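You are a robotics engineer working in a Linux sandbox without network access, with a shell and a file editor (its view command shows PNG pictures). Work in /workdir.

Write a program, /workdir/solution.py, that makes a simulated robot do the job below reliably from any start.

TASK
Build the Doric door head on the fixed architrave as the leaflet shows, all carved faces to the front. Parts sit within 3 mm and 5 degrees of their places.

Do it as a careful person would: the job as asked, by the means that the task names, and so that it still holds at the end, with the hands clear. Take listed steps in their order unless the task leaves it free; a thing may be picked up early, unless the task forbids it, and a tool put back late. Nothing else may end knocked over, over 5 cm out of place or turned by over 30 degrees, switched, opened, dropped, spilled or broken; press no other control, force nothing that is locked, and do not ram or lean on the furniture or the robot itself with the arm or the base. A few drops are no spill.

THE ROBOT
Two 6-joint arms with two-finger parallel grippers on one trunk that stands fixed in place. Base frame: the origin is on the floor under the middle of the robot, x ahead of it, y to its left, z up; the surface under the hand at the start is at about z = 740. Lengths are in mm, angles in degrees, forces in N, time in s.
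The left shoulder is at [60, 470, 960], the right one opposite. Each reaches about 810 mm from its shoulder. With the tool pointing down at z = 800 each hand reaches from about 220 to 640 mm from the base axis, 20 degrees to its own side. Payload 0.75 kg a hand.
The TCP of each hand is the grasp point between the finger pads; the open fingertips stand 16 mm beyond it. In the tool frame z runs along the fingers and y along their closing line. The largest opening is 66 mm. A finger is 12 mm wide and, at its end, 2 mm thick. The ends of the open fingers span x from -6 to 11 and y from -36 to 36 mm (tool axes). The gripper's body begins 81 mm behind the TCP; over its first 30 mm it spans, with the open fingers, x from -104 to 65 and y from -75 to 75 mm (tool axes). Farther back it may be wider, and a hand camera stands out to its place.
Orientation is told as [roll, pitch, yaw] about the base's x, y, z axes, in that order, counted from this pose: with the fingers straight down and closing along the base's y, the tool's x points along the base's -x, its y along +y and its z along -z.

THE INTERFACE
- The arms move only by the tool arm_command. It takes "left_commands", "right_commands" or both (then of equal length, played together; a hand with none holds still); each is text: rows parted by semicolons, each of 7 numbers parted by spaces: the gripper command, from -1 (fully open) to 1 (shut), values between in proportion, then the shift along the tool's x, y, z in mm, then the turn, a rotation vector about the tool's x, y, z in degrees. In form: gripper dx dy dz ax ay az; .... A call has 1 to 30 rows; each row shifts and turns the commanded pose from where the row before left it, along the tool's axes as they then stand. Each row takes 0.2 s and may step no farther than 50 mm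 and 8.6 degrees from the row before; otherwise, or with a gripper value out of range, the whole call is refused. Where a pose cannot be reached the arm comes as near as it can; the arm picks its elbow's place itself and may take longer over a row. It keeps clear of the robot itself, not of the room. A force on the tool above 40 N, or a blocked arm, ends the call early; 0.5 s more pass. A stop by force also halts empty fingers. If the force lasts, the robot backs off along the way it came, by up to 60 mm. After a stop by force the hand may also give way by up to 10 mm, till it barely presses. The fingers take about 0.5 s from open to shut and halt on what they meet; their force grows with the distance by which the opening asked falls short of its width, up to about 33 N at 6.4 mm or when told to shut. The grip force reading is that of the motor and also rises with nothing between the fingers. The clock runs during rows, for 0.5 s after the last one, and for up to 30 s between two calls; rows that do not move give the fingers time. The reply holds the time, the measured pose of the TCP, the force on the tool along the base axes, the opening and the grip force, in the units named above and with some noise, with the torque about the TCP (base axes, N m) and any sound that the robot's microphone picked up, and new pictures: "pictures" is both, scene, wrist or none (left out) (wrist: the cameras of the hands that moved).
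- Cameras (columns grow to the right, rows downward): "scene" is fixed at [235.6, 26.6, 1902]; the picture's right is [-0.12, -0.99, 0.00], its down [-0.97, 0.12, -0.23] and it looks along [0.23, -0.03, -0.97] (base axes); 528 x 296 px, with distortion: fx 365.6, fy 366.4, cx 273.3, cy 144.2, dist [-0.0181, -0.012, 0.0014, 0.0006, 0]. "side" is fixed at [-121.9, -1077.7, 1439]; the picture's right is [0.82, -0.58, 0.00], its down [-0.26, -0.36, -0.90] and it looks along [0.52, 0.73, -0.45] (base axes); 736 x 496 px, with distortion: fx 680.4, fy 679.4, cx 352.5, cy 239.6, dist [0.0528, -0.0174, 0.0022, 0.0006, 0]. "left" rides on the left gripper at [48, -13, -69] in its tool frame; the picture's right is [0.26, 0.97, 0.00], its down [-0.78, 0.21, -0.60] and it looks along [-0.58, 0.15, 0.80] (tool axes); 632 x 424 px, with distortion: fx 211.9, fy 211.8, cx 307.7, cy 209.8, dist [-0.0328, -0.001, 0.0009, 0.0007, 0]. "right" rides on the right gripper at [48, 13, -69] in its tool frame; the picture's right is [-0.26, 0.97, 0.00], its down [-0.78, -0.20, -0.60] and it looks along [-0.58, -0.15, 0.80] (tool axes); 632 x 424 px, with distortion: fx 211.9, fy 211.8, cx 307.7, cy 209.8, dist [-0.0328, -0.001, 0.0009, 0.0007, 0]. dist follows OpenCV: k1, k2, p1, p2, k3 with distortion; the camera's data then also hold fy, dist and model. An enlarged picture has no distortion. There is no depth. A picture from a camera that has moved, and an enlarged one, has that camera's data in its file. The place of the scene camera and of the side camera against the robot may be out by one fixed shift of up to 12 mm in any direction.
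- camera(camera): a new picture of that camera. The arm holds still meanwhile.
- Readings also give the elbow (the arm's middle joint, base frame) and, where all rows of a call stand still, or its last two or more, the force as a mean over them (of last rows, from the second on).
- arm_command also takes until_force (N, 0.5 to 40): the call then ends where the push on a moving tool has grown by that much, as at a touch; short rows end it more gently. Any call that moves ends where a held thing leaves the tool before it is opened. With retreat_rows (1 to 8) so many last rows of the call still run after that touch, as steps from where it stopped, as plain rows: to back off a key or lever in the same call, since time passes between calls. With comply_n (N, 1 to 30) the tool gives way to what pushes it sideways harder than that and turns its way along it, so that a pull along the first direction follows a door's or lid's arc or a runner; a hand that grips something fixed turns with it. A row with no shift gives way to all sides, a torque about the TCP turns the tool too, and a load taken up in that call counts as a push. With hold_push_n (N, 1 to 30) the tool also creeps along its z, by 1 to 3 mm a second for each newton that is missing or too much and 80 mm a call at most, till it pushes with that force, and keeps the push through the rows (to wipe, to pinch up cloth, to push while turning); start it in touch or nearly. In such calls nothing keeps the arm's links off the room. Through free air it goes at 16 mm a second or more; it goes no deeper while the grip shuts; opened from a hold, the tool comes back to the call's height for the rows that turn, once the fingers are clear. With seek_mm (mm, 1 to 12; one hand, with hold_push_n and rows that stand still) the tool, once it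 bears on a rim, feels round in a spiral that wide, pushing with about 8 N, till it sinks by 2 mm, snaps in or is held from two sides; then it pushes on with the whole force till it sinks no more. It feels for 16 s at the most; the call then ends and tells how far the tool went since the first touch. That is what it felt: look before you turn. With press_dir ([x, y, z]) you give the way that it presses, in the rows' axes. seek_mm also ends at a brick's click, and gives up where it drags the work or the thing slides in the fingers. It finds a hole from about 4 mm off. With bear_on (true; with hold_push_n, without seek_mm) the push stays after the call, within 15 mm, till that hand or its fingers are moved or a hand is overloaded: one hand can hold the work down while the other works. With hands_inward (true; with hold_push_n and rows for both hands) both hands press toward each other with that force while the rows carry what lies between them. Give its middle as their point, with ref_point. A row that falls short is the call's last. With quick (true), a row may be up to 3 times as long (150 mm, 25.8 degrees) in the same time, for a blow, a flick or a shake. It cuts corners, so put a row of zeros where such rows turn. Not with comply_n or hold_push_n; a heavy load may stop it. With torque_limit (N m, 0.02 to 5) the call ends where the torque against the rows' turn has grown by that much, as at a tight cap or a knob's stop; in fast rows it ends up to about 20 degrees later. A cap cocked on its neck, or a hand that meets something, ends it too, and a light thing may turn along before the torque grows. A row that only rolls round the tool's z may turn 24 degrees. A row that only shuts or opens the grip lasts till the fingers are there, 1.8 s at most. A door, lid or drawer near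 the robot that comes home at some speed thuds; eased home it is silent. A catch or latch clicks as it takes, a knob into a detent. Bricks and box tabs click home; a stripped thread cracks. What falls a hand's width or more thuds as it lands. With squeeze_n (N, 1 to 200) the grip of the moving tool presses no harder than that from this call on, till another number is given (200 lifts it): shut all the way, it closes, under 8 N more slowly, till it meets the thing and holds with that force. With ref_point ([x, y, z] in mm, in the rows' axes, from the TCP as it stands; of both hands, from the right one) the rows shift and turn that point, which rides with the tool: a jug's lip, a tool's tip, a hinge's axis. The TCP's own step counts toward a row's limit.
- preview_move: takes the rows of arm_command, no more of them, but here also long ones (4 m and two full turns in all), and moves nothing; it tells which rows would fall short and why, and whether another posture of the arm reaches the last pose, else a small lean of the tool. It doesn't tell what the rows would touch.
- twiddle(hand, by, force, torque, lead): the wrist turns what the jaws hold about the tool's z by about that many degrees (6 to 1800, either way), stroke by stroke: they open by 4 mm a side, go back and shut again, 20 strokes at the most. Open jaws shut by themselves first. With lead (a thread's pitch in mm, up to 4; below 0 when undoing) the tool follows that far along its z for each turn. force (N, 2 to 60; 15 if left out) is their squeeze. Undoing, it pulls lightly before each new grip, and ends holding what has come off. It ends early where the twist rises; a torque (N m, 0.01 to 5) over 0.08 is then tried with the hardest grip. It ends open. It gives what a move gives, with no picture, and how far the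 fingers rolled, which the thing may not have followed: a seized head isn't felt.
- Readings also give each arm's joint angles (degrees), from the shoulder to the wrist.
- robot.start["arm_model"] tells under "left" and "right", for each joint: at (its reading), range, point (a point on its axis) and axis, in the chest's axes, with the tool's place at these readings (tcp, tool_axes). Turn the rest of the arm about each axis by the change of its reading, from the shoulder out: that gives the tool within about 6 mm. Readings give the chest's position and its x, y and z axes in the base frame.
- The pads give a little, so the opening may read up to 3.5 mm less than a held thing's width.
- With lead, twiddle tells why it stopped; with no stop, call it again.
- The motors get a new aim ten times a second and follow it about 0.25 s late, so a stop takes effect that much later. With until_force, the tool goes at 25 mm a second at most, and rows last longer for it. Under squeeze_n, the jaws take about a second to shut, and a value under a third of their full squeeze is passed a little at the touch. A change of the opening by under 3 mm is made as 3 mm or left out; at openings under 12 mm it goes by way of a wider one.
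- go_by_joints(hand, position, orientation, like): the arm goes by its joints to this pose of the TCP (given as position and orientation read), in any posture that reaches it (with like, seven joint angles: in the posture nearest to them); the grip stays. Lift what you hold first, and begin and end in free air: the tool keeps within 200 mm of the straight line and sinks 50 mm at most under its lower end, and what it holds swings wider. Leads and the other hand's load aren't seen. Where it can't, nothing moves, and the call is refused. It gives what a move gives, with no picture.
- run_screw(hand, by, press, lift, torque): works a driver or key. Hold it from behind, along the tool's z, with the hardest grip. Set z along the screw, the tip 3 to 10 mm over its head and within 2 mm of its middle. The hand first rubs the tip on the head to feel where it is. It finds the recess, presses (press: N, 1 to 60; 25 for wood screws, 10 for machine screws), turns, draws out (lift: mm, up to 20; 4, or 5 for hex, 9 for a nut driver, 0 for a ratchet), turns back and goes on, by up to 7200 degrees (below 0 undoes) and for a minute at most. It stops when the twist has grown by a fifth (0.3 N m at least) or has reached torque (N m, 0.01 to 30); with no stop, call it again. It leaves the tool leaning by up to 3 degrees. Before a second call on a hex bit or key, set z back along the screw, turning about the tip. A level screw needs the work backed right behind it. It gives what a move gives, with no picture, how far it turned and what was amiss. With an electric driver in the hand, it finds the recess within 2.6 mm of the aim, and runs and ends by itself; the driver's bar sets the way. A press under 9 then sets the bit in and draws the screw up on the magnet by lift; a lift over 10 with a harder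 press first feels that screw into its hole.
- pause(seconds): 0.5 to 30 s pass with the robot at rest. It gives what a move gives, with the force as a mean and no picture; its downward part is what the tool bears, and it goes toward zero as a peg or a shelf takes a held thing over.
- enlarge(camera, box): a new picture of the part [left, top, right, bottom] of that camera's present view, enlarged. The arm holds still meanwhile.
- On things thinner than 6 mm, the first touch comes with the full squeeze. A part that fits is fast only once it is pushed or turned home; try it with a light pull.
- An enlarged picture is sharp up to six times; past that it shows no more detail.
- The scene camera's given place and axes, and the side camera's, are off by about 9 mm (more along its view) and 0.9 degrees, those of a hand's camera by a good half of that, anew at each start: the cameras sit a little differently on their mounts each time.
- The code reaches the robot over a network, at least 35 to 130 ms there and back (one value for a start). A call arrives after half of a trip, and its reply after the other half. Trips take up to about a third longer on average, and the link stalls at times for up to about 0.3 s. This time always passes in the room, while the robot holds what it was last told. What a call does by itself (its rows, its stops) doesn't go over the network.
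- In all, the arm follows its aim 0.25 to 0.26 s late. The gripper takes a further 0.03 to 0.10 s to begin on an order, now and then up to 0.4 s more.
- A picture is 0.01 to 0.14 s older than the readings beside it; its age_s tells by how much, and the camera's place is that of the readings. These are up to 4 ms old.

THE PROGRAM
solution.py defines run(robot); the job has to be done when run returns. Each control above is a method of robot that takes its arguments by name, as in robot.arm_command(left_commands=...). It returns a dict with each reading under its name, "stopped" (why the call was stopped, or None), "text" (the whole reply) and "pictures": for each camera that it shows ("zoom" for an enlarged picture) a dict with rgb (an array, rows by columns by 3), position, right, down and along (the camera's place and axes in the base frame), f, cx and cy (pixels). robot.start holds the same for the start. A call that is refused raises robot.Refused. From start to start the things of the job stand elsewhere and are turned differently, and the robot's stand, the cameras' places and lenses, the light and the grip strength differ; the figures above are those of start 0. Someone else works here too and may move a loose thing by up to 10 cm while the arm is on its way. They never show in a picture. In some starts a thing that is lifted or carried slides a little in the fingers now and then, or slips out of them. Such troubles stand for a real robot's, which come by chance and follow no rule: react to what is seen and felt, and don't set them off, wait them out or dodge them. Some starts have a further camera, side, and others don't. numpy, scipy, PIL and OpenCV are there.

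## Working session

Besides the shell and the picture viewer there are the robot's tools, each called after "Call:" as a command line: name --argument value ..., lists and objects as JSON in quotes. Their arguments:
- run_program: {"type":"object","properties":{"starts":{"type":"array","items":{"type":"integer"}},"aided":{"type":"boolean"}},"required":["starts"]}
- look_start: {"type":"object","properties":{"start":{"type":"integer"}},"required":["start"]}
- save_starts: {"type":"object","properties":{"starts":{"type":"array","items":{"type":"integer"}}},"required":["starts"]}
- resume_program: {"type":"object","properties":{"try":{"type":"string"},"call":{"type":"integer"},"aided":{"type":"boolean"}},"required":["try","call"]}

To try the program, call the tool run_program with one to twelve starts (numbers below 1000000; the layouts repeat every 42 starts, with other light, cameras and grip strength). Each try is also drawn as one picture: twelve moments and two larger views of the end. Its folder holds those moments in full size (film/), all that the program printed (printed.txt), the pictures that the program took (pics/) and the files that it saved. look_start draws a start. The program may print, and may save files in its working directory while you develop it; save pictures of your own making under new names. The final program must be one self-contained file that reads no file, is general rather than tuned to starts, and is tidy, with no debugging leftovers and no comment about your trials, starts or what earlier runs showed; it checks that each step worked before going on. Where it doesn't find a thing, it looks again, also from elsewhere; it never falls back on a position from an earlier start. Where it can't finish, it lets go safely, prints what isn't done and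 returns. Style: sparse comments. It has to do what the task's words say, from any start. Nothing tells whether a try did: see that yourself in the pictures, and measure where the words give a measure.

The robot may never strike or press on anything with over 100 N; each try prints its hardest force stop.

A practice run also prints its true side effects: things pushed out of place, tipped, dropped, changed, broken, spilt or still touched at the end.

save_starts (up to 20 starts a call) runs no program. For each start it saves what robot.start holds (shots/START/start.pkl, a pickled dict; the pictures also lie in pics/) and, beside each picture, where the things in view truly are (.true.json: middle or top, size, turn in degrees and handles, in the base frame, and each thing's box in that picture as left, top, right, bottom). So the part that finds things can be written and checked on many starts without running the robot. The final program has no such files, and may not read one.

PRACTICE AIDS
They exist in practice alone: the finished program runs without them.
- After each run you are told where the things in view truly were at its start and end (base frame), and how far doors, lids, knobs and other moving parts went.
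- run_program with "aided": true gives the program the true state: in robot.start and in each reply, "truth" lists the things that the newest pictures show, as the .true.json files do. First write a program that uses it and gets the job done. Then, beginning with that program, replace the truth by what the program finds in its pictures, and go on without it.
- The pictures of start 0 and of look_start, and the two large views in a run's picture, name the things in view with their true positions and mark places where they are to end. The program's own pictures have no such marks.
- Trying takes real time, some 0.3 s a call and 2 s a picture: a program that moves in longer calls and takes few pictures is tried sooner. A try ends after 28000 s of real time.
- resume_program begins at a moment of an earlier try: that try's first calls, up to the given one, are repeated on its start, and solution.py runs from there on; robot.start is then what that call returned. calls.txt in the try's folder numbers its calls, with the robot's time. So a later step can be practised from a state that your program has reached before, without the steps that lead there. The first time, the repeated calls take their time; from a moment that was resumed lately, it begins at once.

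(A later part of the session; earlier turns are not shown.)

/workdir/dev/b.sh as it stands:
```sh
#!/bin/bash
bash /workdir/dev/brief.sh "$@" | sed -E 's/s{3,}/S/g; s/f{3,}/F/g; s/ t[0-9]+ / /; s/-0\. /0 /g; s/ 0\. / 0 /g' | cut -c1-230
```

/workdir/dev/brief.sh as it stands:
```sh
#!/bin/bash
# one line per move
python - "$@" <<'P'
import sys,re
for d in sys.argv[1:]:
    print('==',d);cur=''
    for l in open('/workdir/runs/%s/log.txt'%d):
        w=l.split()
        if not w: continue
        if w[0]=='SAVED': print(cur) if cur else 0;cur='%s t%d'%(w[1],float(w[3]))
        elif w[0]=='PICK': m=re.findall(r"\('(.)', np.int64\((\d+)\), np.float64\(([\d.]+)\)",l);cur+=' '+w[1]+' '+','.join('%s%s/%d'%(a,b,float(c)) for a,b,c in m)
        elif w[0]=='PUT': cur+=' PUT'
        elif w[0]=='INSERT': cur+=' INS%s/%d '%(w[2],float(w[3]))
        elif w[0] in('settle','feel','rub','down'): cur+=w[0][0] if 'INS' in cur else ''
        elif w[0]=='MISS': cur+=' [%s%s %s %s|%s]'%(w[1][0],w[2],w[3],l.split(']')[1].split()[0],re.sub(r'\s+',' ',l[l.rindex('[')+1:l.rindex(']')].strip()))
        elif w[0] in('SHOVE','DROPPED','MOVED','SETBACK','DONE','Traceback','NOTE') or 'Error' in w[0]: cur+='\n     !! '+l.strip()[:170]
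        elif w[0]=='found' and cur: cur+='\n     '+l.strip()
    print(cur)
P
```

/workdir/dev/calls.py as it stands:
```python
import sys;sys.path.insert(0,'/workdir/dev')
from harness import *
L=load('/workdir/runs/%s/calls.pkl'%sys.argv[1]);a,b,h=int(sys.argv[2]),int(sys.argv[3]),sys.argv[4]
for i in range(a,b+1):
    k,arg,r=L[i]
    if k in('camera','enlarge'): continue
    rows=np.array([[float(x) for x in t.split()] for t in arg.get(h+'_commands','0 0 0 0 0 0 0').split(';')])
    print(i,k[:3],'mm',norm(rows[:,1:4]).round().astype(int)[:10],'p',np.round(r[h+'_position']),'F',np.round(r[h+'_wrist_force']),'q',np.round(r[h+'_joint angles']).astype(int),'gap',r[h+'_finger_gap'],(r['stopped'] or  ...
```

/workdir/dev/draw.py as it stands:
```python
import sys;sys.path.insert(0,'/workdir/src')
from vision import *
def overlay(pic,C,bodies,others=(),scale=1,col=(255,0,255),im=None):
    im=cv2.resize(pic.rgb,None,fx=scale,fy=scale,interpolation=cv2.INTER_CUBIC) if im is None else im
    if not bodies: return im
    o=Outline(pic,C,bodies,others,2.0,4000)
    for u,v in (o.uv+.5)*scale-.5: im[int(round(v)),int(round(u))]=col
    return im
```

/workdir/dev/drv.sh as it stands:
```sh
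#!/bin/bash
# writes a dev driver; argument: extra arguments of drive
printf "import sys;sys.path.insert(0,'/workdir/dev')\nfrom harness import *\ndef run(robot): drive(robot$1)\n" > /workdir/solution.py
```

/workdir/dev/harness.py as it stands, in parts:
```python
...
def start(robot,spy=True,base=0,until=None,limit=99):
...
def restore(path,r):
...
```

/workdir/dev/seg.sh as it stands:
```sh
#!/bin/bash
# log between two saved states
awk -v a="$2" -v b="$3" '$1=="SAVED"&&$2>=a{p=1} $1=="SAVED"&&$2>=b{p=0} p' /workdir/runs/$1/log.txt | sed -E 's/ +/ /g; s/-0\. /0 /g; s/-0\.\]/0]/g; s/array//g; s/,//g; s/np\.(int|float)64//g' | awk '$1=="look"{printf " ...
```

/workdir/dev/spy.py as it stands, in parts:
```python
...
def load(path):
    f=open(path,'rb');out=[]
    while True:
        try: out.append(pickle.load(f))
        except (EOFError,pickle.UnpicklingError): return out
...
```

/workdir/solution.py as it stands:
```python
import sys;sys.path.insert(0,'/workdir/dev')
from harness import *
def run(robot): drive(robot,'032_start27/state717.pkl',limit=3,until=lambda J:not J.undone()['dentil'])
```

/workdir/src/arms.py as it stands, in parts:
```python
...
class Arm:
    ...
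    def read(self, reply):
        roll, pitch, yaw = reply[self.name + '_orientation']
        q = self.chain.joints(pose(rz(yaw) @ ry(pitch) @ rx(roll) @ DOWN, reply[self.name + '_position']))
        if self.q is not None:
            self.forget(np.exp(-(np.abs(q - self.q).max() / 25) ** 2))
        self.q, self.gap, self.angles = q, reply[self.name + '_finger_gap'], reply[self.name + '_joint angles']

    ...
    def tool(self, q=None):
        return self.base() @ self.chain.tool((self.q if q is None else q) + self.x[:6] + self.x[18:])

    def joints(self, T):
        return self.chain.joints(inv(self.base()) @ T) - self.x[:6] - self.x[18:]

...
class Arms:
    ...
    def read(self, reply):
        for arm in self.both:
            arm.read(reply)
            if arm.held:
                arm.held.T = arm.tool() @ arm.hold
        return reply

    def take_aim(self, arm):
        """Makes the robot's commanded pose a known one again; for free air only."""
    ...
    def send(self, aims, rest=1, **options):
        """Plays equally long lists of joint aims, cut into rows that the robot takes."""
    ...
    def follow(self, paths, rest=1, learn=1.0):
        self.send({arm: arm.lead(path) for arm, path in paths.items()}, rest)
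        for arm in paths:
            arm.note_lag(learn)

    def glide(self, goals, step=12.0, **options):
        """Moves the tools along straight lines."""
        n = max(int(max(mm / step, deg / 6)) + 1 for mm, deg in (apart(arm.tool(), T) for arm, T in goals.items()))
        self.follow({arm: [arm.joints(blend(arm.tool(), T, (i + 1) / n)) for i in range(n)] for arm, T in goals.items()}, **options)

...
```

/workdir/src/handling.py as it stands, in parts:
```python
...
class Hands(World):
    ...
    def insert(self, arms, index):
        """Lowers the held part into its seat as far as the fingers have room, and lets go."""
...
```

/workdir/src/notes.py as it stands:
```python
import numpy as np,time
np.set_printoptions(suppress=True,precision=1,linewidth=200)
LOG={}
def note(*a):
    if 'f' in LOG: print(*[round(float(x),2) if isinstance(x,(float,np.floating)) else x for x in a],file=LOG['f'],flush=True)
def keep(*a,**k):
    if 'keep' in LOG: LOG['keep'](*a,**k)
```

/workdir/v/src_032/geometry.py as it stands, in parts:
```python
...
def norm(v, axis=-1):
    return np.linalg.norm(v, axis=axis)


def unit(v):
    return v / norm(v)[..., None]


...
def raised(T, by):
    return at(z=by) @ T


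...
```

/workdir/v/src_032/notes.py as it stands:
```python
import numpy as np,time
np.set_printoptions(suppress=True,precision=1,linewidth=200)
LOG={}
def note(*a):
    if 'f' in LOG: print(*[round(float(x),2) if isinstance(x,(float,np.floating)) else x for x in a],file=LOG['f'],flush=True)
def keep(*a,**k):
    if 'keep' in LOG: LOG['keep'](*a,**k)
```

```bash
cd /workdir; cat runs/040_start27/log.txt | cut -c1-170 | head -60
```

```text
SAVED 717 t 0 real 0 cpu 1.26
PRESS dentil 3 7.4 left 2.11 [ 0.6 -0.3 -0.8]
  look l blur 1.18 score 0.6 216 [-0.1  0.5  0.5  0.1 -0.   0. ] []
   # 3
   settle l [ 1.9 -1.9  3.7 -0.3 -0.4 -0.2] 1.6
   settle l [-0.   0.2  1.8  0.2  0.3  0. ] 0.71
   pressed [-2.7 -0.7  5.5  0.4  1.   0.1]
  look l blur 1.13 score 0.44 3340 [ 0.   0.4 -0.  -0.   0.   0. ] ['d25']
   # 10
  refit dentil 0.37 53 [-0.  -0.4 -0.  -0.  -0.5  0.2]
  refit dentil 0.38 166 [ 0.  -0.1 -0.  -0.  -0.3  0.1]
  refit dentil 0.4 60 [ 0.1 -0.7  0.9 -0.6 -4.4  0.3]
  refit dentil 0.37 178 [-0.2  0.1  0.   0.5 -2.  -0.4]
  MISS dentil 3 0.38 30.35 [ 0.1 -0.5  0.  -0.1 -0.7  0.2] 0.37 29.52 [ 1.2 -0.6  1.5 -0.2 -6.4 -0.1]
SAVED 727 t 1027.6 real 10.96 cpu 2.17
DONE stopped
SAVED 727 t 1027.6 real 10.96 cpu 2.17
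```

```bash
cd /workdir; bash dev/b.sh 032_start27 | sed -n 8,20p; bash dev/drv.sh ",'032_start27/state327.pkl',limit=3,until=lambda J:not J.undone()['band']"
```

```text
78 triglyph r5/52 INS3/0 Sffd [t3 0.5 0.51|0.2 0.2 -0.3 0.2 0 -0.]
106 triglyph r7/52 INS2/0 SFd [t2 0.47 0.47|0.1 -0.2 -0.2 0.1 -0.1 0.1]
138 triglyph l366/40 INS0/0 SFrd [t0 0.52 0.52|-0.3 0.5 0.2 0.2 0.1 0.3]
174 triglyph r289/40 PUT
190 triglyph l9/52 INS1/0 Sffd [t1 0.51 0.51|-0.1 -0.2 -0.1 -0.1 0.1 -0.3]
221 panel r229/33 INS2/20 SFr INS2/10 SFd [p2 0.46 0.48|-0.5 -1.9 1.7 -0.8 -0.4 -0.1] [p2 0.54 0.55|-0.6 -0.2 -0.3 0.1 1.3 0.2]
276 panel r237/33 INS1/28 SFdd [p1 0.49 0.5|0.1 -0.4 0.6 -0.3 -0.2 0.1]
308 panel r526/33 PUT
327 panel l76/33 INS0/28 SFd [p0 0.42 0.44|0.5 1.6 1.2 1. -1. -0.6]
365 [p0 0.5 0.52|0.8 0.6 0.6 -0.2 -2.1 -0.2] [p1 0.5 0.5|0.7 0.2 0.5 0.8 -1.5 -0.2] [p2 0.52 0.5|1.7 -1.2 0.3 -1. -1.7 -1.2]
373 band l158/42 PUT
     !! SETBACK 382 in row 5 (left hand): the force on the tool passed its limit at 40 N (the readings are from after the stop); t PUT
410 band l14/42,r185/42 INS0/0 SFd [b0 0.6 0.62|0.2 0 -0.1 -0.2 0 -0.] [b0 0.61 0.64|0.9 1.5 -0.6 0 -0.1 0.2]
```

```bash
cd /workdir; bash dev/drv.sh ",'032_start27/state373.pkl',limit=3,until=lambda J:J.parts('band')[0].middle[0]<500"
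```

```text
(no output)
```

Call:
resume_program --try "032_start27" --call 373

```text
start 27: the program ran to its end; ended at 655 s after 42 calls; force stops 2, the hardest at 40 N; side effects: none; picture: runs/041_start27/film.png
truly, at the start (base frame, mm): grooved triglyph middle [326.0, -206.0, 779.0], turned -56.0 degrees; grooved triglyph middle [357.0, -357.0, 779.0], turned -108.0 degrees; grooved triglyph middle [500.0, -311.0, 779.0], turned -128.0 degrees; grooved triglyph middle [510.0, -449.0, 779.0], turned -57.0 degrees; rosette panel middle [610.0, -327.0, 773.0], turned -91.0 degrees; rosette panel middle [621.0, -448.0, 773.0], turned -92.0 degrees; rosette panel middle [705.0, -401.0, 773.0], turned -103.0 degrees; slotted dentil band middle [718.0, 225.0, 762.0], turned -3.0 degrees; dovetailed dentil middle [366.0, 171.0, 751.0], turned -89.0 degrees; dovetailed dentil middle [385.0, 111.0, 751.0], turned -106.0 degrees; dovetailed dentil middle [383.0, 33.0, 751.0], turned -96.0 degrees; dovetailed dentil middle [402.0, -45.0, 751.0], turned -76.0 degrees; dovetailed dentil middle [490.0, -57.0, 751.0], turned -108.0 degrees; dovetailed dentil middle [507.0, -155.0, 751.0], turned -51.0 degrees; dovetailed dentil middle [404.0, -174.0, 751.0], turned -74.0 degrees; dovetailed dentil middle [451.0, -117.0, 751.0], turned -71.0 degrees
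truly, at the end (base frame, mm): grooved triglyph middle [570.0, 151.0, 837.0], turned -90.0 degrees; grooved triglyph middle [570.0, 37.0, 837.0], turned -89.0 degrees; grooved triglyph middle [570.0, -77.0, 837.0], turned -90.0 degrees; grooved triglyph middle [570.0, -191.0, 837.0], turned -90.0 degrees; rosette panel middle [570.0, -134.0, 831.0], turned -90.0 degrees; rosette panel middle [571.0, -20.0, 831.0], turned -90.0 degrees; rosette panel middle [570.0, 95.0, 831.0], turned -90.0 degrees; slotted dentil band middle [319.0, 70.0, 762.0], turned -90.0 degrees; dovetailed dentil middle [366.0, 171.0, 751.0], turned -89.0 degrees; dovetailed dentil middle [385.0, 111.0, 751.0], turned -106.0 degrees; dovetailed dentil middle [383.0, 33.0, 751.0], turned -96.0 degrees; dovetailed dentil middle [402.0, -45.0, 751.0], turned -76.0 degrees; dovetailed dentil middle [490.0, -57.0, 751.0], turned -108.0 degrees; dovetailed dentil middle [388.0, -121.0, 751.0], turned -60.0 degrees; dovetailed dentil middle [404.0, -174.0, 751.0], turned -74.0 degrees; dovetailed dentil middle [451.0, -117.0, 751.0], turned -71.0 degrees
Setback: a move was stopped: stopped in row 7 (left hand): the force on the tool passed its limit at 40 N (the readings are from after the stop); the commanded pose is now the measured one
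Setback: a move was stopped: stopped in row 7 (left hand): the force on the tool passed its limit at 40 N (the readings are from after the stop); the commanded pose is now the measured one
```

```bash
cd /workdir; bash dev/seg.sh 041_start27 0 9999 | grep -v "still\|stays" | head -70; python dev/calls.py 041_start27 1 12 left
```

```text
SAVED 373 t 0 real 0 cpu 1.33
PLAN band [3.7 inf] [1. 1.]
PICK band [729.1 247.2 762.5] [('l' (158) (42.0) ([ 0. 0. 26.]) ([ 0.6 0  -0.8]))]
L1.2/0.57 #4  refit band 0.73 189 [ 0.2 -0.4 0.1 0. -0.1 -0.1]
 settle l [-2.4 0.9 -3.9 0.3 0.4 0.2] 2.19
 settle l [ 2. -0.4 4.9 0.2 -0.2 0.2] 2.35
 settle l [-1.4 0.1 -3.3 0. 0.1 0.3] 1.61
 settle l [-1.6 -0.1 -3.4 0.3 0.1 -0.3] 1.71
 gaps [41.4]
PUT band [330. -89.1 740. ] [ 0. 0. -89.8]
SETBACK 383 in row 7 (left hand): the force on the tool passed its limit at 40 N (the readings are from after the stop); t
L0.82/0.64 #12  refit band 0.6 154 [ 0.5 0.8 0.5 0.3 -2.8 -0.5]
PUT band [330. 90.9 740. ] [ 0. 0. -89.8]
SETBACK 387 in row 7 (left hand): the force on the tool passed its limit at 40 N (the readings are from after the stop); t
L0.78/0.67 #16  refit band 0.54 153 [ 0.2 0.2 -0.2 -0.3 -0.2 -0.1]
PUT band [330. 90.9 740. ] [ 0. 0. -89.8]
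L0.93/0.51 #21  refit band 0.66 154 [0. 0.8 0.2 0.1 0.3 0.3]
L0.78/0.59 #27  refit band 0.78 206 [-0.7 1. 0.1 0 0 0.4]
SAVED 415 t 653.1 real 34.22 cpu 5.84
DONE stopped
SAVED 415 t 653.1 real 34.22 cpu 5.84
2 arm mm [0] p [ 62. 246. 935.] F [ 0. -4. -2.] q [ 90 -20   0 135   0  65   0] gap 45.2 
3 arm mm [15 16 16 24 30 37 38 39 39 39] p [712. 226. 812.] F [-12.   6.   2.] q [ 25  60   0  47 -24  37  38] gap 54.3 
5 arm mm [5 8 8 8 8 0] p [717. 224. 777.] F [-7.  3.  2.] q [ 24  65   0  46 -26  33  40] gap 54.3 
6 arm mm [9 0] p [712. 225. 768.] F [ 2. -2.  1.] q [ 24  65   0  47 -26  32  40] gap 54.3 
7 arm mm [9 0] p [716. 224. 777.] F [-11.   5.   3.] q [ 24  65   0  46 -26  34  39] gap 54.3 
8 arm mm [3 0] p [716. 225. 777.] F [-2.  0.  2.] q [ 24  65   0  46 -26  34  40] gap 54.3 
9 arm mm [0 0 0] p [716. 224. 777.] F [-7.  3.  5.] q [ 24  65   0  46 -26  34  40] gap 41.4 
10 arm mm [23 23  9  9  9 14  9 10 10 10] p [710. 227. 778.] F [-4.  4.  0.] q [ 24  64   0  46 -24  36  38] gap 41.4 stopped in row 7 
11 arm mm [17  9  9 14  9  0  0] p [706. 229. 808.] F [ 5. -3. -8.] q [ 24  60   0  48 -22  39  37] gap 41.4 
```

```bash
cd /workdir; cat dev/rows.py; cat dev/spy.py; python - <<'EOF'
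import pickle
C=[]
f=open('/workdir/runs/041_start27/calls.pkl','rb')
try:
    while True: C.append(pickle.load(f))
except EOFError: pass
print(len(C),type(C[0]))
for c in C[8:15]:
    print(c[0],str(c[1])[:900]);print(c[2].get('text','')[:900]);print()
EOF
```

```text
import sys;sys.path.insert(0,'/workdir/dev')
from harness import *
L=load('/workdir/runs/%s/calls.pkl'%sys.argv[1]);i,h=int(sys.argv[2]),sys.argv[3]
k,arg,r=L[i]
rows=np.array([[float(x) for x in t.split()] for t in arg[h+'_commands'].split(';')])
j=i-1
while h+'_position' not in L[j][2]: j-=1
p=L[j][2];ch=Chain(vec(60,470 if h=='left' else -470,960))
ro,pi,ya=p[h+'_orientation'];T=pose(rz(ya)@ry(pi)@rx(ro)@DOWN,p[h+'_position']);print(ch.joints(T),T[:3,3])
for w in rows[:int(sys.argv[4])]:
    T=T@pose(rot(w[4:]),w[1:4]);print(w[1:].round(1),T[:3,3],ch.joints(T))
print(r['text'][:900]); print('t',p['t'],r['t'])
import sys,pickle,time;sys.path.insert(0,'/workdir/src');sys.path.insert(0,'/workdir/dev')
import numpy as np
np.set_printoptions(suppress=True,precision=2,linewidth=200)
class Spy:
    "records every call and reply"
    def __init__(s,robot,name='calls.pkl'):
        s.r=robot;s.start=robot.start;s.Refused=robot.Refused;s.f=open(name,'wb');s.n=0;s.t=0;s.real=0;pickle.dump(('start',{},robot.start),s.f)
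    def __getattr__(s,k):
        def call(**a):
            t=time.time();r=getattr(s.r,k)(**a);s.real+=time.time()-t;s.n+=1;s.t=r.get('t',s.t);s.last=r;pickle.dump((k,a,r),s.f);s.f.flush();return r
        return call
def load(path):
    f=open(path,'rb');out=[]
    while True:
        try: out.append(pickle.load(f))
        except (EOFError,pickle.UnpicklingError): return out
class Replay:
    class Refused(Exception): pass
    def __init__(s,path): s.L=load(path);s.start=s.L[0][2];s.n=0;s.t=0;s.real=0
    def seek(s,k):
        while s.L[s.n+1][0]!=k: s.n+=1
    def __getattr__(s,k):
        def call(**a):
            s.n+=1;assert s.L[s.n][0]==k,(s.n,k,s.L[s.n][0]);return s.L[s.n][2]
        return call
43 <class 'tuple'>
arm_command {'left_commands': '-0.6364 2.8780 -0.3902 1.4538 0.1262 0.4161 -0.7084;-0.6364 0.0000 0.0000 0.0000 -0.0000 -0.0000 -0.0000'}
t: 611.2
left_position: [715.9, 224.7, 776.8]
left_orientation: [-0.7, -40.7, -1.4]
left_wrist_force: [-2.0, 0.4, 2.2]
left_moment: [0.02, 0.09, 0.06]
left_finger_gap: 54.3
left_gripper_force: 0.1
left_joint angles: [24.5, 64.9, 0.0, 45.7, -26.1, 33.7, 40.0]
left_elbow: [330.0, 346.7, 1033.2]
right_position: [58.8, -243.5, 938.6]
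right_orientation: [0.0, -0.7, 90.1]
right_wrist_force: [-0.4, 2.4, -1.1]
right_moment: [0.06, -0.05, -0.02]
right_finger_gap: 64.6
right_gripper_force: 0.1
right_joint angles: [90.3, -20.5, 0.0, 134.9, 0.0, 65.0, 0.2]
right_elbow: [60.0, -518.9, 1262.1]
left joints allow a turn about the tool's z of: [210.0, -130.0]
chest position: [-0.1, -0.2, 959.9]
chest axes: [[1.0, 0.0, 0.0], [0.0, 1.0, 0.0], [0.0, 0.0, 1.0]]

arm_command {'left_commands': '1.0000 0.0000 0.0000 0.0000 0.0000 0.0000 0.0000;1.0000 0.0000 0.0000 0.0000 -0.0000 -0.0000 0.0000;1.0000 0.0000 0.0000 0.0000 -0.0000 -0.0000 -0.0000'}
t: 612.6
left_position: [715.8, 224.0, 776.6]
left_orientation: [-0.9, -40.8, -1.3]
left_wrist_force: [-6.9, 3.2, 4.9]
left_mean force: [-5.0, 2.5, 3.07]
left_moment: [-0.14, 0.03, -0.11]
left_finger_gap: 41.4
left_gripper_force: 28.8
left_joint angles: [24.5, 64.9, 0.0, 45.7, -26.0, 33.6, 40.0]
left_elbow: [330.0, 346.7, 1033.2]
right_position: [58.7, -243.5, 938.6]
right_orientation: [0.0, -0.7, 90.1]
right_wrist_force: [-0.3, 2.0, -0.3]
right_mean force: [-0.05, 2.15, -0.93]
right_moment: [0.06, -0.01, 0.01]
right_finger_gap: 64.6
right_gripper_force: 0.0
right_joint angles: [90.3, -20.5, 0.0, 134.9, 0.0, 65.0, 0.2]
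right_elbow: [60.0, -518.9, 1262.1]
left joints allow a turn about the tool's z of: [210.0, -130.0]
chest position: [-0.2, -0.2, 959.9]
chest axes: [[1.0, 0.0, 0.0001], [0.0, 1.0, 0.0], [-0.0001, 0.0, 1.0]]

arm_command {'left_commands': '1.0000 -18.0060 -2.4042 -14.7238 0.5046 -1.4106 -0.2839;1.0000 -17.8974 -2.3405 -14.8030 0.5049 -1.4106 -0.2828;1.0000 -6.0477 -0.1668 -6.9033 -0.0103 -0.0057 -0.0035;1.0000 -6.0480 -0.1640 -6.9034 -0.0107 -0.0057 -0.0037;1.0000 -6.0481 -0.1614 -6.9036 -0.0110 -0.0058 -0.0040;1.0000 -10.0327 -4.2880 -9.4188 0.3637 -0.5851 0.0254;1.0000 -6.0900 -0.1744 -6.8874 -0.0117 -0.0057 -0.0046;1.0000 -6.2683 -0.0071 -7.7490 -0.0128 -0.0044 -0.0047;1.0000 -6.1410 0.0628 -7.8431 -0.0136 -0.0040 -0.0049;1.0000 -6.0080 0.1240 -7.9347 -0.0118 -0.0025 -0.0043;1.0000 -5.8747 0.1880 -8.0240 -0.0110 -0.0014 -0.0040;1.0000 -5.7350 0.2408 -8.1174 -0.0111 -0.0017 -0.0020;1.0000 -5.5881 0.2809 -8.2044 -0.0052 0.0011 0.0010;1.0000 -0.4860 0.4976 -6.2646 -0.1129 0.5950 0.2534;1.0000 -4.7353 -0.6337 -8.5755 0.1151 0.0079 0.1365;1.0000 -3.9948 -1.4781 -8.5306 0.2142 0.0130 0.2488;1.0000 -3.5612 -
t: 614.7
left_position: [709.7, 227.2, 777.6]
left_orientation: [-0.3, -38.3, -1.2]
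left_wrist_force: [-4.2, 3.5, 0.4]
left_moment: [0.02, 0.37, -0.01]
left_finger_gap: 41.4
left_gripper_force: 29.4
left_joint angles: [24.5, 64.2, 0.0, 45.9, -23.9, 36.3, 38.3]
left_elbow: [328.9, 347.0, 1037.0]
right_position: [58.7, -243.6, 938.6]
right_orientation: [0.0, -0.7, 90.1]
right_wrist_force: [0.1, 3.6, 0.5]
right_moment: [-0.14, -0.05, 0.02]
right_finger_gap: 64.6
right_gripper_force: 0.1
right_joint angles: [90.3, -20.5, 0.0, 134.9, 0.0, 65.0, 0.2]
right_elbow: [60.0, -518.9, 1262.1]
left joints allow a turn about the tool's z of: [210.0, -130.0]
chest position: [-0.1, -0.2, 959.9]
chest axes: [[1.0, 0.0, 0.0], [0.0, 1.0, 0.0], [0.0, 0.0, 1.0]]
stops so far: 1, the hardest at 40 N
stopped in row 7 (left hand): the force on the tool passed its limit at 40 N (the readings are from after the st

arm_command {'left_commands': '1.0000 -11.1764 0.9338 -12.3275 0.0804 -0.3233 -0.2624;1.0000 -5.5631 -0.0604 -7.0721 -0.0069 -0.0028 -0.0039;1.0000 -5.5639 -0.0590 -7.0717 -0.0072 -0.0028 -0.0042;1.0000 -10.2838 -1.1340 -9.0753 0.1918 -0.5914 -0.1578;1.0000 -5.6081 -0.0748 -7.0567 -0.0077 -0.0028 -0.0048;1.0000 0.0000 0.0000 0.0000 -0.0000 -0.0000 -0.0000;1.0000 0.0000 0.0000 0.0000 -0.0000 0.0000 0.0000'}
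t: 616.7
left_position: [705.7, 228.8, 808.2]
left_orientation: [-0.1, -37.7, -1.1]
left_wrist_force: [5.0, -2.6, -8.0]
left_mean force: [6.1, -2.95, -7.96]
left_moment: [-0.04, -0.12, -0.05]
left_finger_gap: 41.4
left_gripper_force: 29.1
left_joint angles: [24.5, 60.1, 0.0, 47.8, -22.4, 39.0, 36.6]
left_elbow: [324.1, 349.9, 1057.9]
right_position: [58.7, -243.7, 938.6]
right_orientation: [0.0, -0.7, 90.1]
right_wrist_force: [-0.2, 1.4, 0.9]
right_mean force: [-0.15, 2.62, 0.3]
right_moment: [-0.12, -0.06, -0.01]
right_finger_gap: 64.6
right_gripper_force: 0.0
right_joint angles: [90.3, -20.5, 0.0, 134.9, 0.0, 65.0, 0.2]
right_elbow: [60.0, -518.9, 1262.1]
left joints allow a turn about the tool's z of: [210.0, -140.0]
chest position: [0.0, -0.2, 959.9]
chest axes: [[1.0, 0.0, -0.0001], [0.0, 1.0, 0.0], [0.0001, 0.0, 1.0]]
stops so far: 1, the hardest at 40 N

camera {'camera': 'left'}
taken

go_by_joints {'hand': 'left', 'position': [710.5968814274693, 226.3147742274119, 828.4027670043906], 'orientation': [-1.0948459902552166, -39.45060876536057, -0.4875262100477722], 'like': [24.5, 60.1, 0.0, 47.8, -22.4, 39.0, 36.6]}
t: 617.9
left_position: [705.6, 228.9, 808.5]
left_orientation: [-0.3, -37.7, -0.9]
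left_wrist_force: [-0.4, 0.3, -2.8]
left_moment: [-0.06, -0.14, -0.06]
left_finger_gap: 41.4
left_gripper_force: 29.3
left_joint angles: [24.5, 60.0, 0.0, 47.8, -22.4, 39.1, 36.7]
left_elbow: [324.1, 349.9, 1057.9]
right_position: [58.7, -243.8, 938.5]
right_orientation: [0.0, -0.7, 90.1]
right_wrist_force: [-0.2, 1.7, 0.2]
right_moment: [-0.12, -0.04, 0.0]
right_finger_gap: 64.6
right_gripper_force: 0.0
right_joint angles: [90.3, -20.5, 0.0, 134.9, 0.0, 65.0, 0.2]
right_elbow: [59.8, -520.1, 1261.9]
chest position: [0.0, -0.2, 959.9]
chest axes: [[1.0, 0.0, -0.0001], [0.0, 1.0, 0.0], [0.0001, 0.0, 1.0]]
stops so far: 1, the hardest at 40 N

arm_command {'left_commands': '1.0000 -13.3690 -0.5745 -15.1020 0.3348 -0.5979 -0.3908;1.0000 -5.7646 0.0755 -7.9973 -0.0102 -0.0027 -0.0054;1.0000 -5.6305 0.1375 -8.0822 -0.0085 -0.0013 -0.0048;1.0000 -5.4971 0.2041 -8.1647 -0.0082 -0.0005 -0.0047;1.0000 -4.9297 -1.2152 -8.5632 0.0757 0.0024 0.0971;1.0000 -5.2045 0.3094 -8.3335 -0.0031 0.0017 0.0005;1.0000 -2.3761 0.3436 -7.5496 -0.0290 0.2985 0.1761;1.0000 -4.2648 -0.3180 -8.8467 0.1102 0.0076 0.1462;1.0000 -3.5184 -0.9504 -9.1601 0.2111 0.0129 0.2758;1.0000 -3.0184 -1.2815 -9.3433 0.2691 0.0153 0.3502;1.0000 -2.2441 -1.8899 -9.4527 0.3634 0.0208 0.4706;1.0000 -1.6576 -2.2841 -9.5204 0.4270 0.0226 0.5524;1.0000 -0.7809 -2.9584 -9.3655 0.5248 0.0286 0.6771;1.0000 -0.8730 -3.7988 -9.2541 0.7038 -0.1813 0.7579;1.0000 0.9119 -4.2521 -8.6330 0.7001 0.0363 0.8985;1.0000 1.4980 -4.6374 -8.3204 0.7506 0.0339 0.9624;1.0000 2.6545 -5.8058 -6.6921 0.8782 0.0
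t: 620.0
left_position: [689.9, 235.3, 799.0]
left_orientation: [2.0, -32.4, -2.0]
left_wrist_force: [1.8, -1.2, -1.5]
left_moment: [0.09, 0.15, 0.01]
left_finger_gap: 41.4
left_gripper_force: 30.1
left_joint angles: [24.5, 59.7, 0.0, 48.2, -19.9, 44.2, 33.9]
left_elbow: [323.1, 349.9, 1060.1]
right_position: [58.8, -243.8, 938.1]
right_orientation: [0.0, -0.7, 90.1]
right_wrist_force: [-0.4, 2.4, 0.5]
right_moment: [-0.11, -0.02, 0.02]
right_finger_gap: 64.6
right_gripper_force: 0.2
right_joint angles: [90.3, -20.6, 0.0, 134.9, 0.0, 64.9, 0.2]
right_elbow: [59.8, -520.1, 1261.9]
left joints allow a turn about the tool's z of: [210.0, -140.0]
chest position: [-0.1, -0.2, 959.9]
chest axes: [[1.0, 0.0, -0.0001], [0.0, 1.0, 0.0], [0.0001, 0.0, 1.0]]
stops so far: 2, the hardest at 40 N
stopped in row 7 (left hand): the force on the tool passed its limit at 40 N (the readings are from after
```

```bash
cd /workdir; tail -3 runs/041_start27/calls.txt; sed -n 381,385p runs/041_start27/calls.txt | cut -c1-150; cat > solution.py <<'EOF'
import sys;sys.path.insert(0,'/workdir/dev')
from harness import *
def run(robot):
    r=start(robot);J=restore('/workdir/runs/032_start27/state373.pkl',r);a=J.both[0]
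    J.read(robot.start);a.opening=0;a.known_aim=False;J.take_aim(a);q0=a.q.copy();T0=a.tool()
    def back():
        J.take_aim(a);a.bias=np.zeros(6)
        J.glide({a:raised(T0,-3)},5,learn=0);a.bias=np.zeros(6)
    def attempt(name,path,lead=True):
        try:
            if lead: J.follow({a:path},2,learn=0)
            else: J.send({a:path},2)
            print(name,'ok',a.tool()[:3,3],a.q,r.last['left_wrist_force'])
        except Setback as e: print(name,str(e)[20:45],a.tool()[:3,3],a.q)
        try: back()
        except Setback as e: print('  back',str(e)[20:45]);back()
    up=lambda by,step:[a.joints(raised(T0,h)) for h in np.arange(step,by+1,step)]
    for k in range(2):
        attempt('10mm',up(120,10))
        attempt('5mm',up(120,5))
        attempt('20mm',up(120,20))
        attempt('10mm raw',up(120,10),False)
        attempt('j2',[q0+vec(0,-1,0,0,0,0)*h for h in range(1,11)])
        attempt('j2 +j3',[q0+vec(0,-1.5,1,0,0,0)*h for h in range(1,11)])
        attempt('j3',[q0+vec(0,0,-1.5,0,0,0)*h for h in range(1,8)])
EOF
```

```text
413 654.3 s enlarge
414 654.4 s enlarge
415 654.5 s enlarge
381 611.2 s arm_command
382 612.6 s arm_command
383 614.7 s arm_command
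384 616.7 s arm_command
385 616.8 s camera
```

Call:
resume_program --try "041_start27" --call 382

```text
start 27: the program ran to its end; ended at 704 s after 35 calls; force stops 6, the hardest at 40 N; side effects: head band is still touched; picture: runs/042_start27/film.png
truly, at the start (base frame, mm): grooved triglyph middle [326.0, -206.0, 779.0], turned -56.0 degrees; grooved triglyph middle [357.0, -357.0, 779.0], turned -108.0 degrees; grooved triglyph middle [500.0, -311.0, 779.0], turned -128.0 degrees; grooved triglyph middle [510.0, -449.0, 779.0], turned -57.0 degrees; rosette panel middle [610.0, -327.0, 773.0], turned -91.0 degrees; rosette panel middle [621.0, -448.0, 773.0], turned -92.0 degrees; rosette panel middle [705.0, -401.0, 773.0], turned -103.0 degrees; slotted dentil band middle [718.0, 225.0, 762.0], turned -3.0 degrees; dovetailed dentil middle [366.0, 171.0, 751.0], turned -89.0 degrees; dovetailed dentil middle [385.0, 111.0, 751.0], turned -106.0 degrees; dovetailed dentil middle [383.0, 33.0, 751.0], turned -96.0 degrees; dovetailed dentil middle [402.0, -45.0, 751.0], turned -76.0 degrees; dovetailed dentil middle [490.0, -57.0, 751.0], turned -108.0 degrees; dovetailed dentil middle [507.0, -155.0, 751.0], turned -51.0 degrees; dovetailed dentil middle [404.0, -174.0, 751.0], turned -74.0 degrees; dovetailed dentil middle [451.0, -117.0, 751.0], turned -71.0 degrees
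truly, at the end (base frame, mm): grooved triglyph middle [570.0, 151.0, 837.0], turned -90.0 degrees; grooved triglyph middle [570.0, 37.0, 837.0], turned -89.0 degrees; grooved triglyph middle [570.0, -77.0, 837.0], turned -90.0 degrees; grooved triglyph middle [570.0, -191.0, 837.0], turned -90.0 degrees; rosette panel middle [570.0, -134.0, 831.0], turned -90.0 degrees; rosette panel middle [571.0, -20.0, 831.0], turned -90.0 degrees; rosette panel middle [570.0, 95.0, 831.0], turned -90.0 degrees; slotted dentil band middle [718.0, 225.0, 763.0], turned -3.0 degrees; dovetailed dentil middle [366.0, 171.0, 751.0], turned -89.0 degrees; dovetailed dentil middle [385.0, 111.0, 751.0], turned -106.0 degrees; dovetailed dentil middle [383.0, 33.0, 751.0], turned -96.0 degrees; dovetailed dentil middle [402.0, -45.0, 751.0], turned -76.0 degrees; dovetailed dentil middle [490.0, -57.0, 751.0], turned -108.0 degrees; dovetailed dentil middle [388.0, -121.0, 751.0], turned -60.0 degrees; dovetailed dentil middle [404.0, -174.0, 751.0], turned -74.0 degrees; dovetailed dentil middle [451.0, -117.0, 751.0], turned -71.0 degrees
10mm ok [723.9 246.2 883.3] [-24.7  55.7  42.3  19.6  46.6 -32. ] [3.1, -1.2, -7.6]
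5mm ok [721.5 245.6 883.6] [-24.8  55.1  43.3  19.5  46.3 -32.4] [3.7, -1.2, -8.2]
20mm stopped in row 4 (left ha [716.4 250.  779.8] [-24.6  63.5  46.1  23.   38.2 -36.8]
10mm raw ok [717.4 250.8 850.9] [-24.6  57.4  44.1  19.9  45.9 -32.6] [4.0, -1.5, -8.4]
j2 stopped in row 7 (left ha [727.2 245.2 780.1] [-24.6  64.6  45.4  25.7  34.1 -40.1]
j2 +j3 stopped in row 5 (left ha [718.2 249.5 776.4] [-24.6  63.   48.8  25.9  34.  -40.3]
j3 ok [763.5 232.  847.9] [-24.4  65.8  33.9  25.2  34.9 -39.6] [-14.9, 8.0, -0.5]
10mm ok [724.1 245.4 882.5] [-24.7  55.8  42.2  19.3  46.4 -31.9] [3.7, -2.4, -7.9]
5mm ok [724.1 245.1 884.8] [-24.7  55.8  41.9  19.2  46.8 -31.5] [7.9, -3.8, -6.0]
20mm stopped in row 5 (left ha [715.8 249.4 786.2] [-24.6  63.7  43.9  21.1  41.3 -34.3]
10mm raw ok [719.2 248.8 851.2] [-24.6  58.4  42.1  19.4  47.1 -31.9] [3.8, -1.3, -7.7]
j2 stopped in row 5 (left ha [726.4 247.1 776.3] [-24.5  64.6  46.   25.7  33.6 -40. ]
j2 +j3 stopped in row 6 (left ha [718.3 251.7 776.3] [-24.3  62.6  49.6  25.4  33.3 -39.7]
j3 ok [763.4 232.3 851.1] [-24.4  64.9  35.2  25.5  34.  -39.8] [7.3, -3.8, -4.6]
```

```bash
cd /workdir; cat > solution.py <<'EOF'
import sys;sys.path.insert(0,'/workdir/dev')
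from harness import *
def run(robot):
    r=start(robot);J=restore('/workdir/runs/032_start27/state373.pkl',r);a=J.both[0]
    J.read(robot.start);a.opening=0;a.known_aim=False;J.take_aim(a);T0=a.tool()
    J.glide({a:raised(T0,50)},4);T=a.tool();way=np.r_[unit((T[:3,3]-a.chain.shoulder)[:2]),0]
    for k in range(6):
        try:
            J.take_aim(a)
            J.glide({a:raised(at(*-way*35*k)@T,-8)},3);J.glide({a:at(*-way*35*k)@T},3)
            q0,aim=a.q.copy(),a.aim.copy();out=[]
            J.send({a:[aim+vec(0,-2.5,0,0,0,0)]},0);out.append((q0-a.q)[1]);F=r.last['left_wrist_force']
            for _ in range(2): J.send({a:[a.aim]},0);out.append((q0-a.q)[1])
            print(k,'reach',norm((a.tool()[:3,3]-a.chain.shoulder)[:2]).round(),q0,'lag',(aim-q0)[1:3],np.array(out).round(2).tolist(),F,r.last['left_wrist_force'])
        except Setback as e: print(k,str(e)[20:45],a.q)
EOF
```

```text
(no output)
```

Call:
resume_program --try "041_start27" --call 382

```text
start 27: the program ran to its end; ended at 663 s after 32 calls; force stops 0; side effects: head band is still touched; picture: runs/043_start27/film.png
truly, at the start (base frame, mm): grooved triglyph middle [326.0, -206.0, 779.0], turned -56.0 degrees; grooved triglyph middle [357.0, -357.0, 779.0], turned -108.0 degrees; grooved triglyph middle [500.0, -311.0, 779.0], turned -128.0 degrees; grooved triglyph middle [510.0, -449.0, 779.0], turned -57.0 degrees; rosette panel middle [610.0, -327.0, 773.0], turned -91.0 degrees; rosette panel middle [621.0, -448.0, 773.0], turned -92.0 degrees; rosette panel middle [705.0, -401.0, 773.0], turned -103.0 degrees; slotted dentil band middle [718.0, 225.0, 762.0], turned -3.0 degrees; dovetailed dentil middle [366.0, 171.0, 751.0], turned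 -89.0 degrees; dovetailed dentil middle [385.0, 111.0, 751.0], turned -106.0 degrees; dovetailed dentil middle [383.0, 33.0, 751.0], turned -96.0 degrees; dovetailed dentil middle [402.0, -45.0, 751.0], turned -76.0 degrees; dovetailed dentil middle [490.0, -57.0, 751.0], turned -108.0 degrees; dovetailed dentil middle [507.0, -155.0, 751.0], turned -51.0 degrees; dovetailed dentil middle [404.0, -174.0, 751.0], turned -74.0 degrees; dovetailed dentil middle [451.0, -117.0, 751.0], turned -71.0 degrees
truly, at the end (base frame, mm): grooved triglyph middle [570.0, 151.0, 837.0], turned -90.0 degrees; grooved triglyph middle [570.0, 37.0, 837.0], turned -90.0 degrees; grooved triglyph middle [570.0, -77.0, 837.0], turned -90.0 degrees; grooved triglyph middle [570.0, -191.0, 837.0], turned -90.0 degrees; rosette panel middle [570.0, -134.0, 831.0], turned -90.0 degrees; rosette panel middle [571.0, -20.0, 831.0], turned -90.0 degrees; rosette panel middle [571.0, 95.0, 831.0], turned -90.0 degrees; slotted dentil band middle [552.0, 282.0, 821.0], turned -2.0 degrees; dovetailed dentil middle [366.0, 171.0, 751.0], turned -89.0 degrees; dovetailed dentil middle [385.0, 111.0, 751.0], turned -106.0 degrees; dovetailed dentil middle [383.0, 33.0, 751.0], turned -96.0 degrees; dovetailed dentil middle [402.0, -45.0, 751.0], turned -76.0 degrees; dovetailed dentil middle [490.0, -57.0, 751.0], turned -108.0 degrees; dovetailed dentil middle [388.0, -121.0, 751.0], turned -60.0 degrees; dovetailed dentil middle [404.0, -174.0, 751.0], turned -74.0 degrees; dovetailed dentil middle [451.0, -117.0, 751.0], turned -71.0 degrees
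0 reach 705.0 [-24.6  60.6  45.1  22.2  38.6 -35.9] lag [-0.6 -1.2] [-0.1, 0.02, 0.07] [0.4, -1.4, -7.3] [7.5, -3.8, -7.6]
1 reach 669.0 [-25.1  51.7  64.1  29.2  30.3 -44.6] lag [-3.1 -0.2] [2.27, 2.34, 2.36] [2.5, -1.2, -7.5] [2.6, -0.8, -7.9]
2 reach 632.0 [-25.3  44.9  77.2  34.6  25.2 -49.3] lag [-2.2  0.2] [1.76, 1.79, 1.8] [8.7, -4.4, -7.6] [8.7, -3.4, -7.0]
3 reach 600.0 [-25.7  39.2  88.9  44.1  20.7 -62.1] lag [-2.6 -1. ] [2.31, 2.35, 2.38] [1.8, -0.2, -7.6] [2.0, -1.2, -7.7]
4 reach 563.0 [-26.3  34.4  99.   56.6  17.2 -75.1] lag [-2.5 -0.2] [2.63, 2.66, 2.69] [4.6, -2.1, -8.6] [4.6, -2.6, -8.0]
5 reach 529.0 [-27.   29.8 107.8  67.6  15.9 -87.5] lag [-2.4 -0.3] [2.33, 2.36, 2.4] [4.8, -2.1, -7.4] [5.7, -1.5, -7.1]
```

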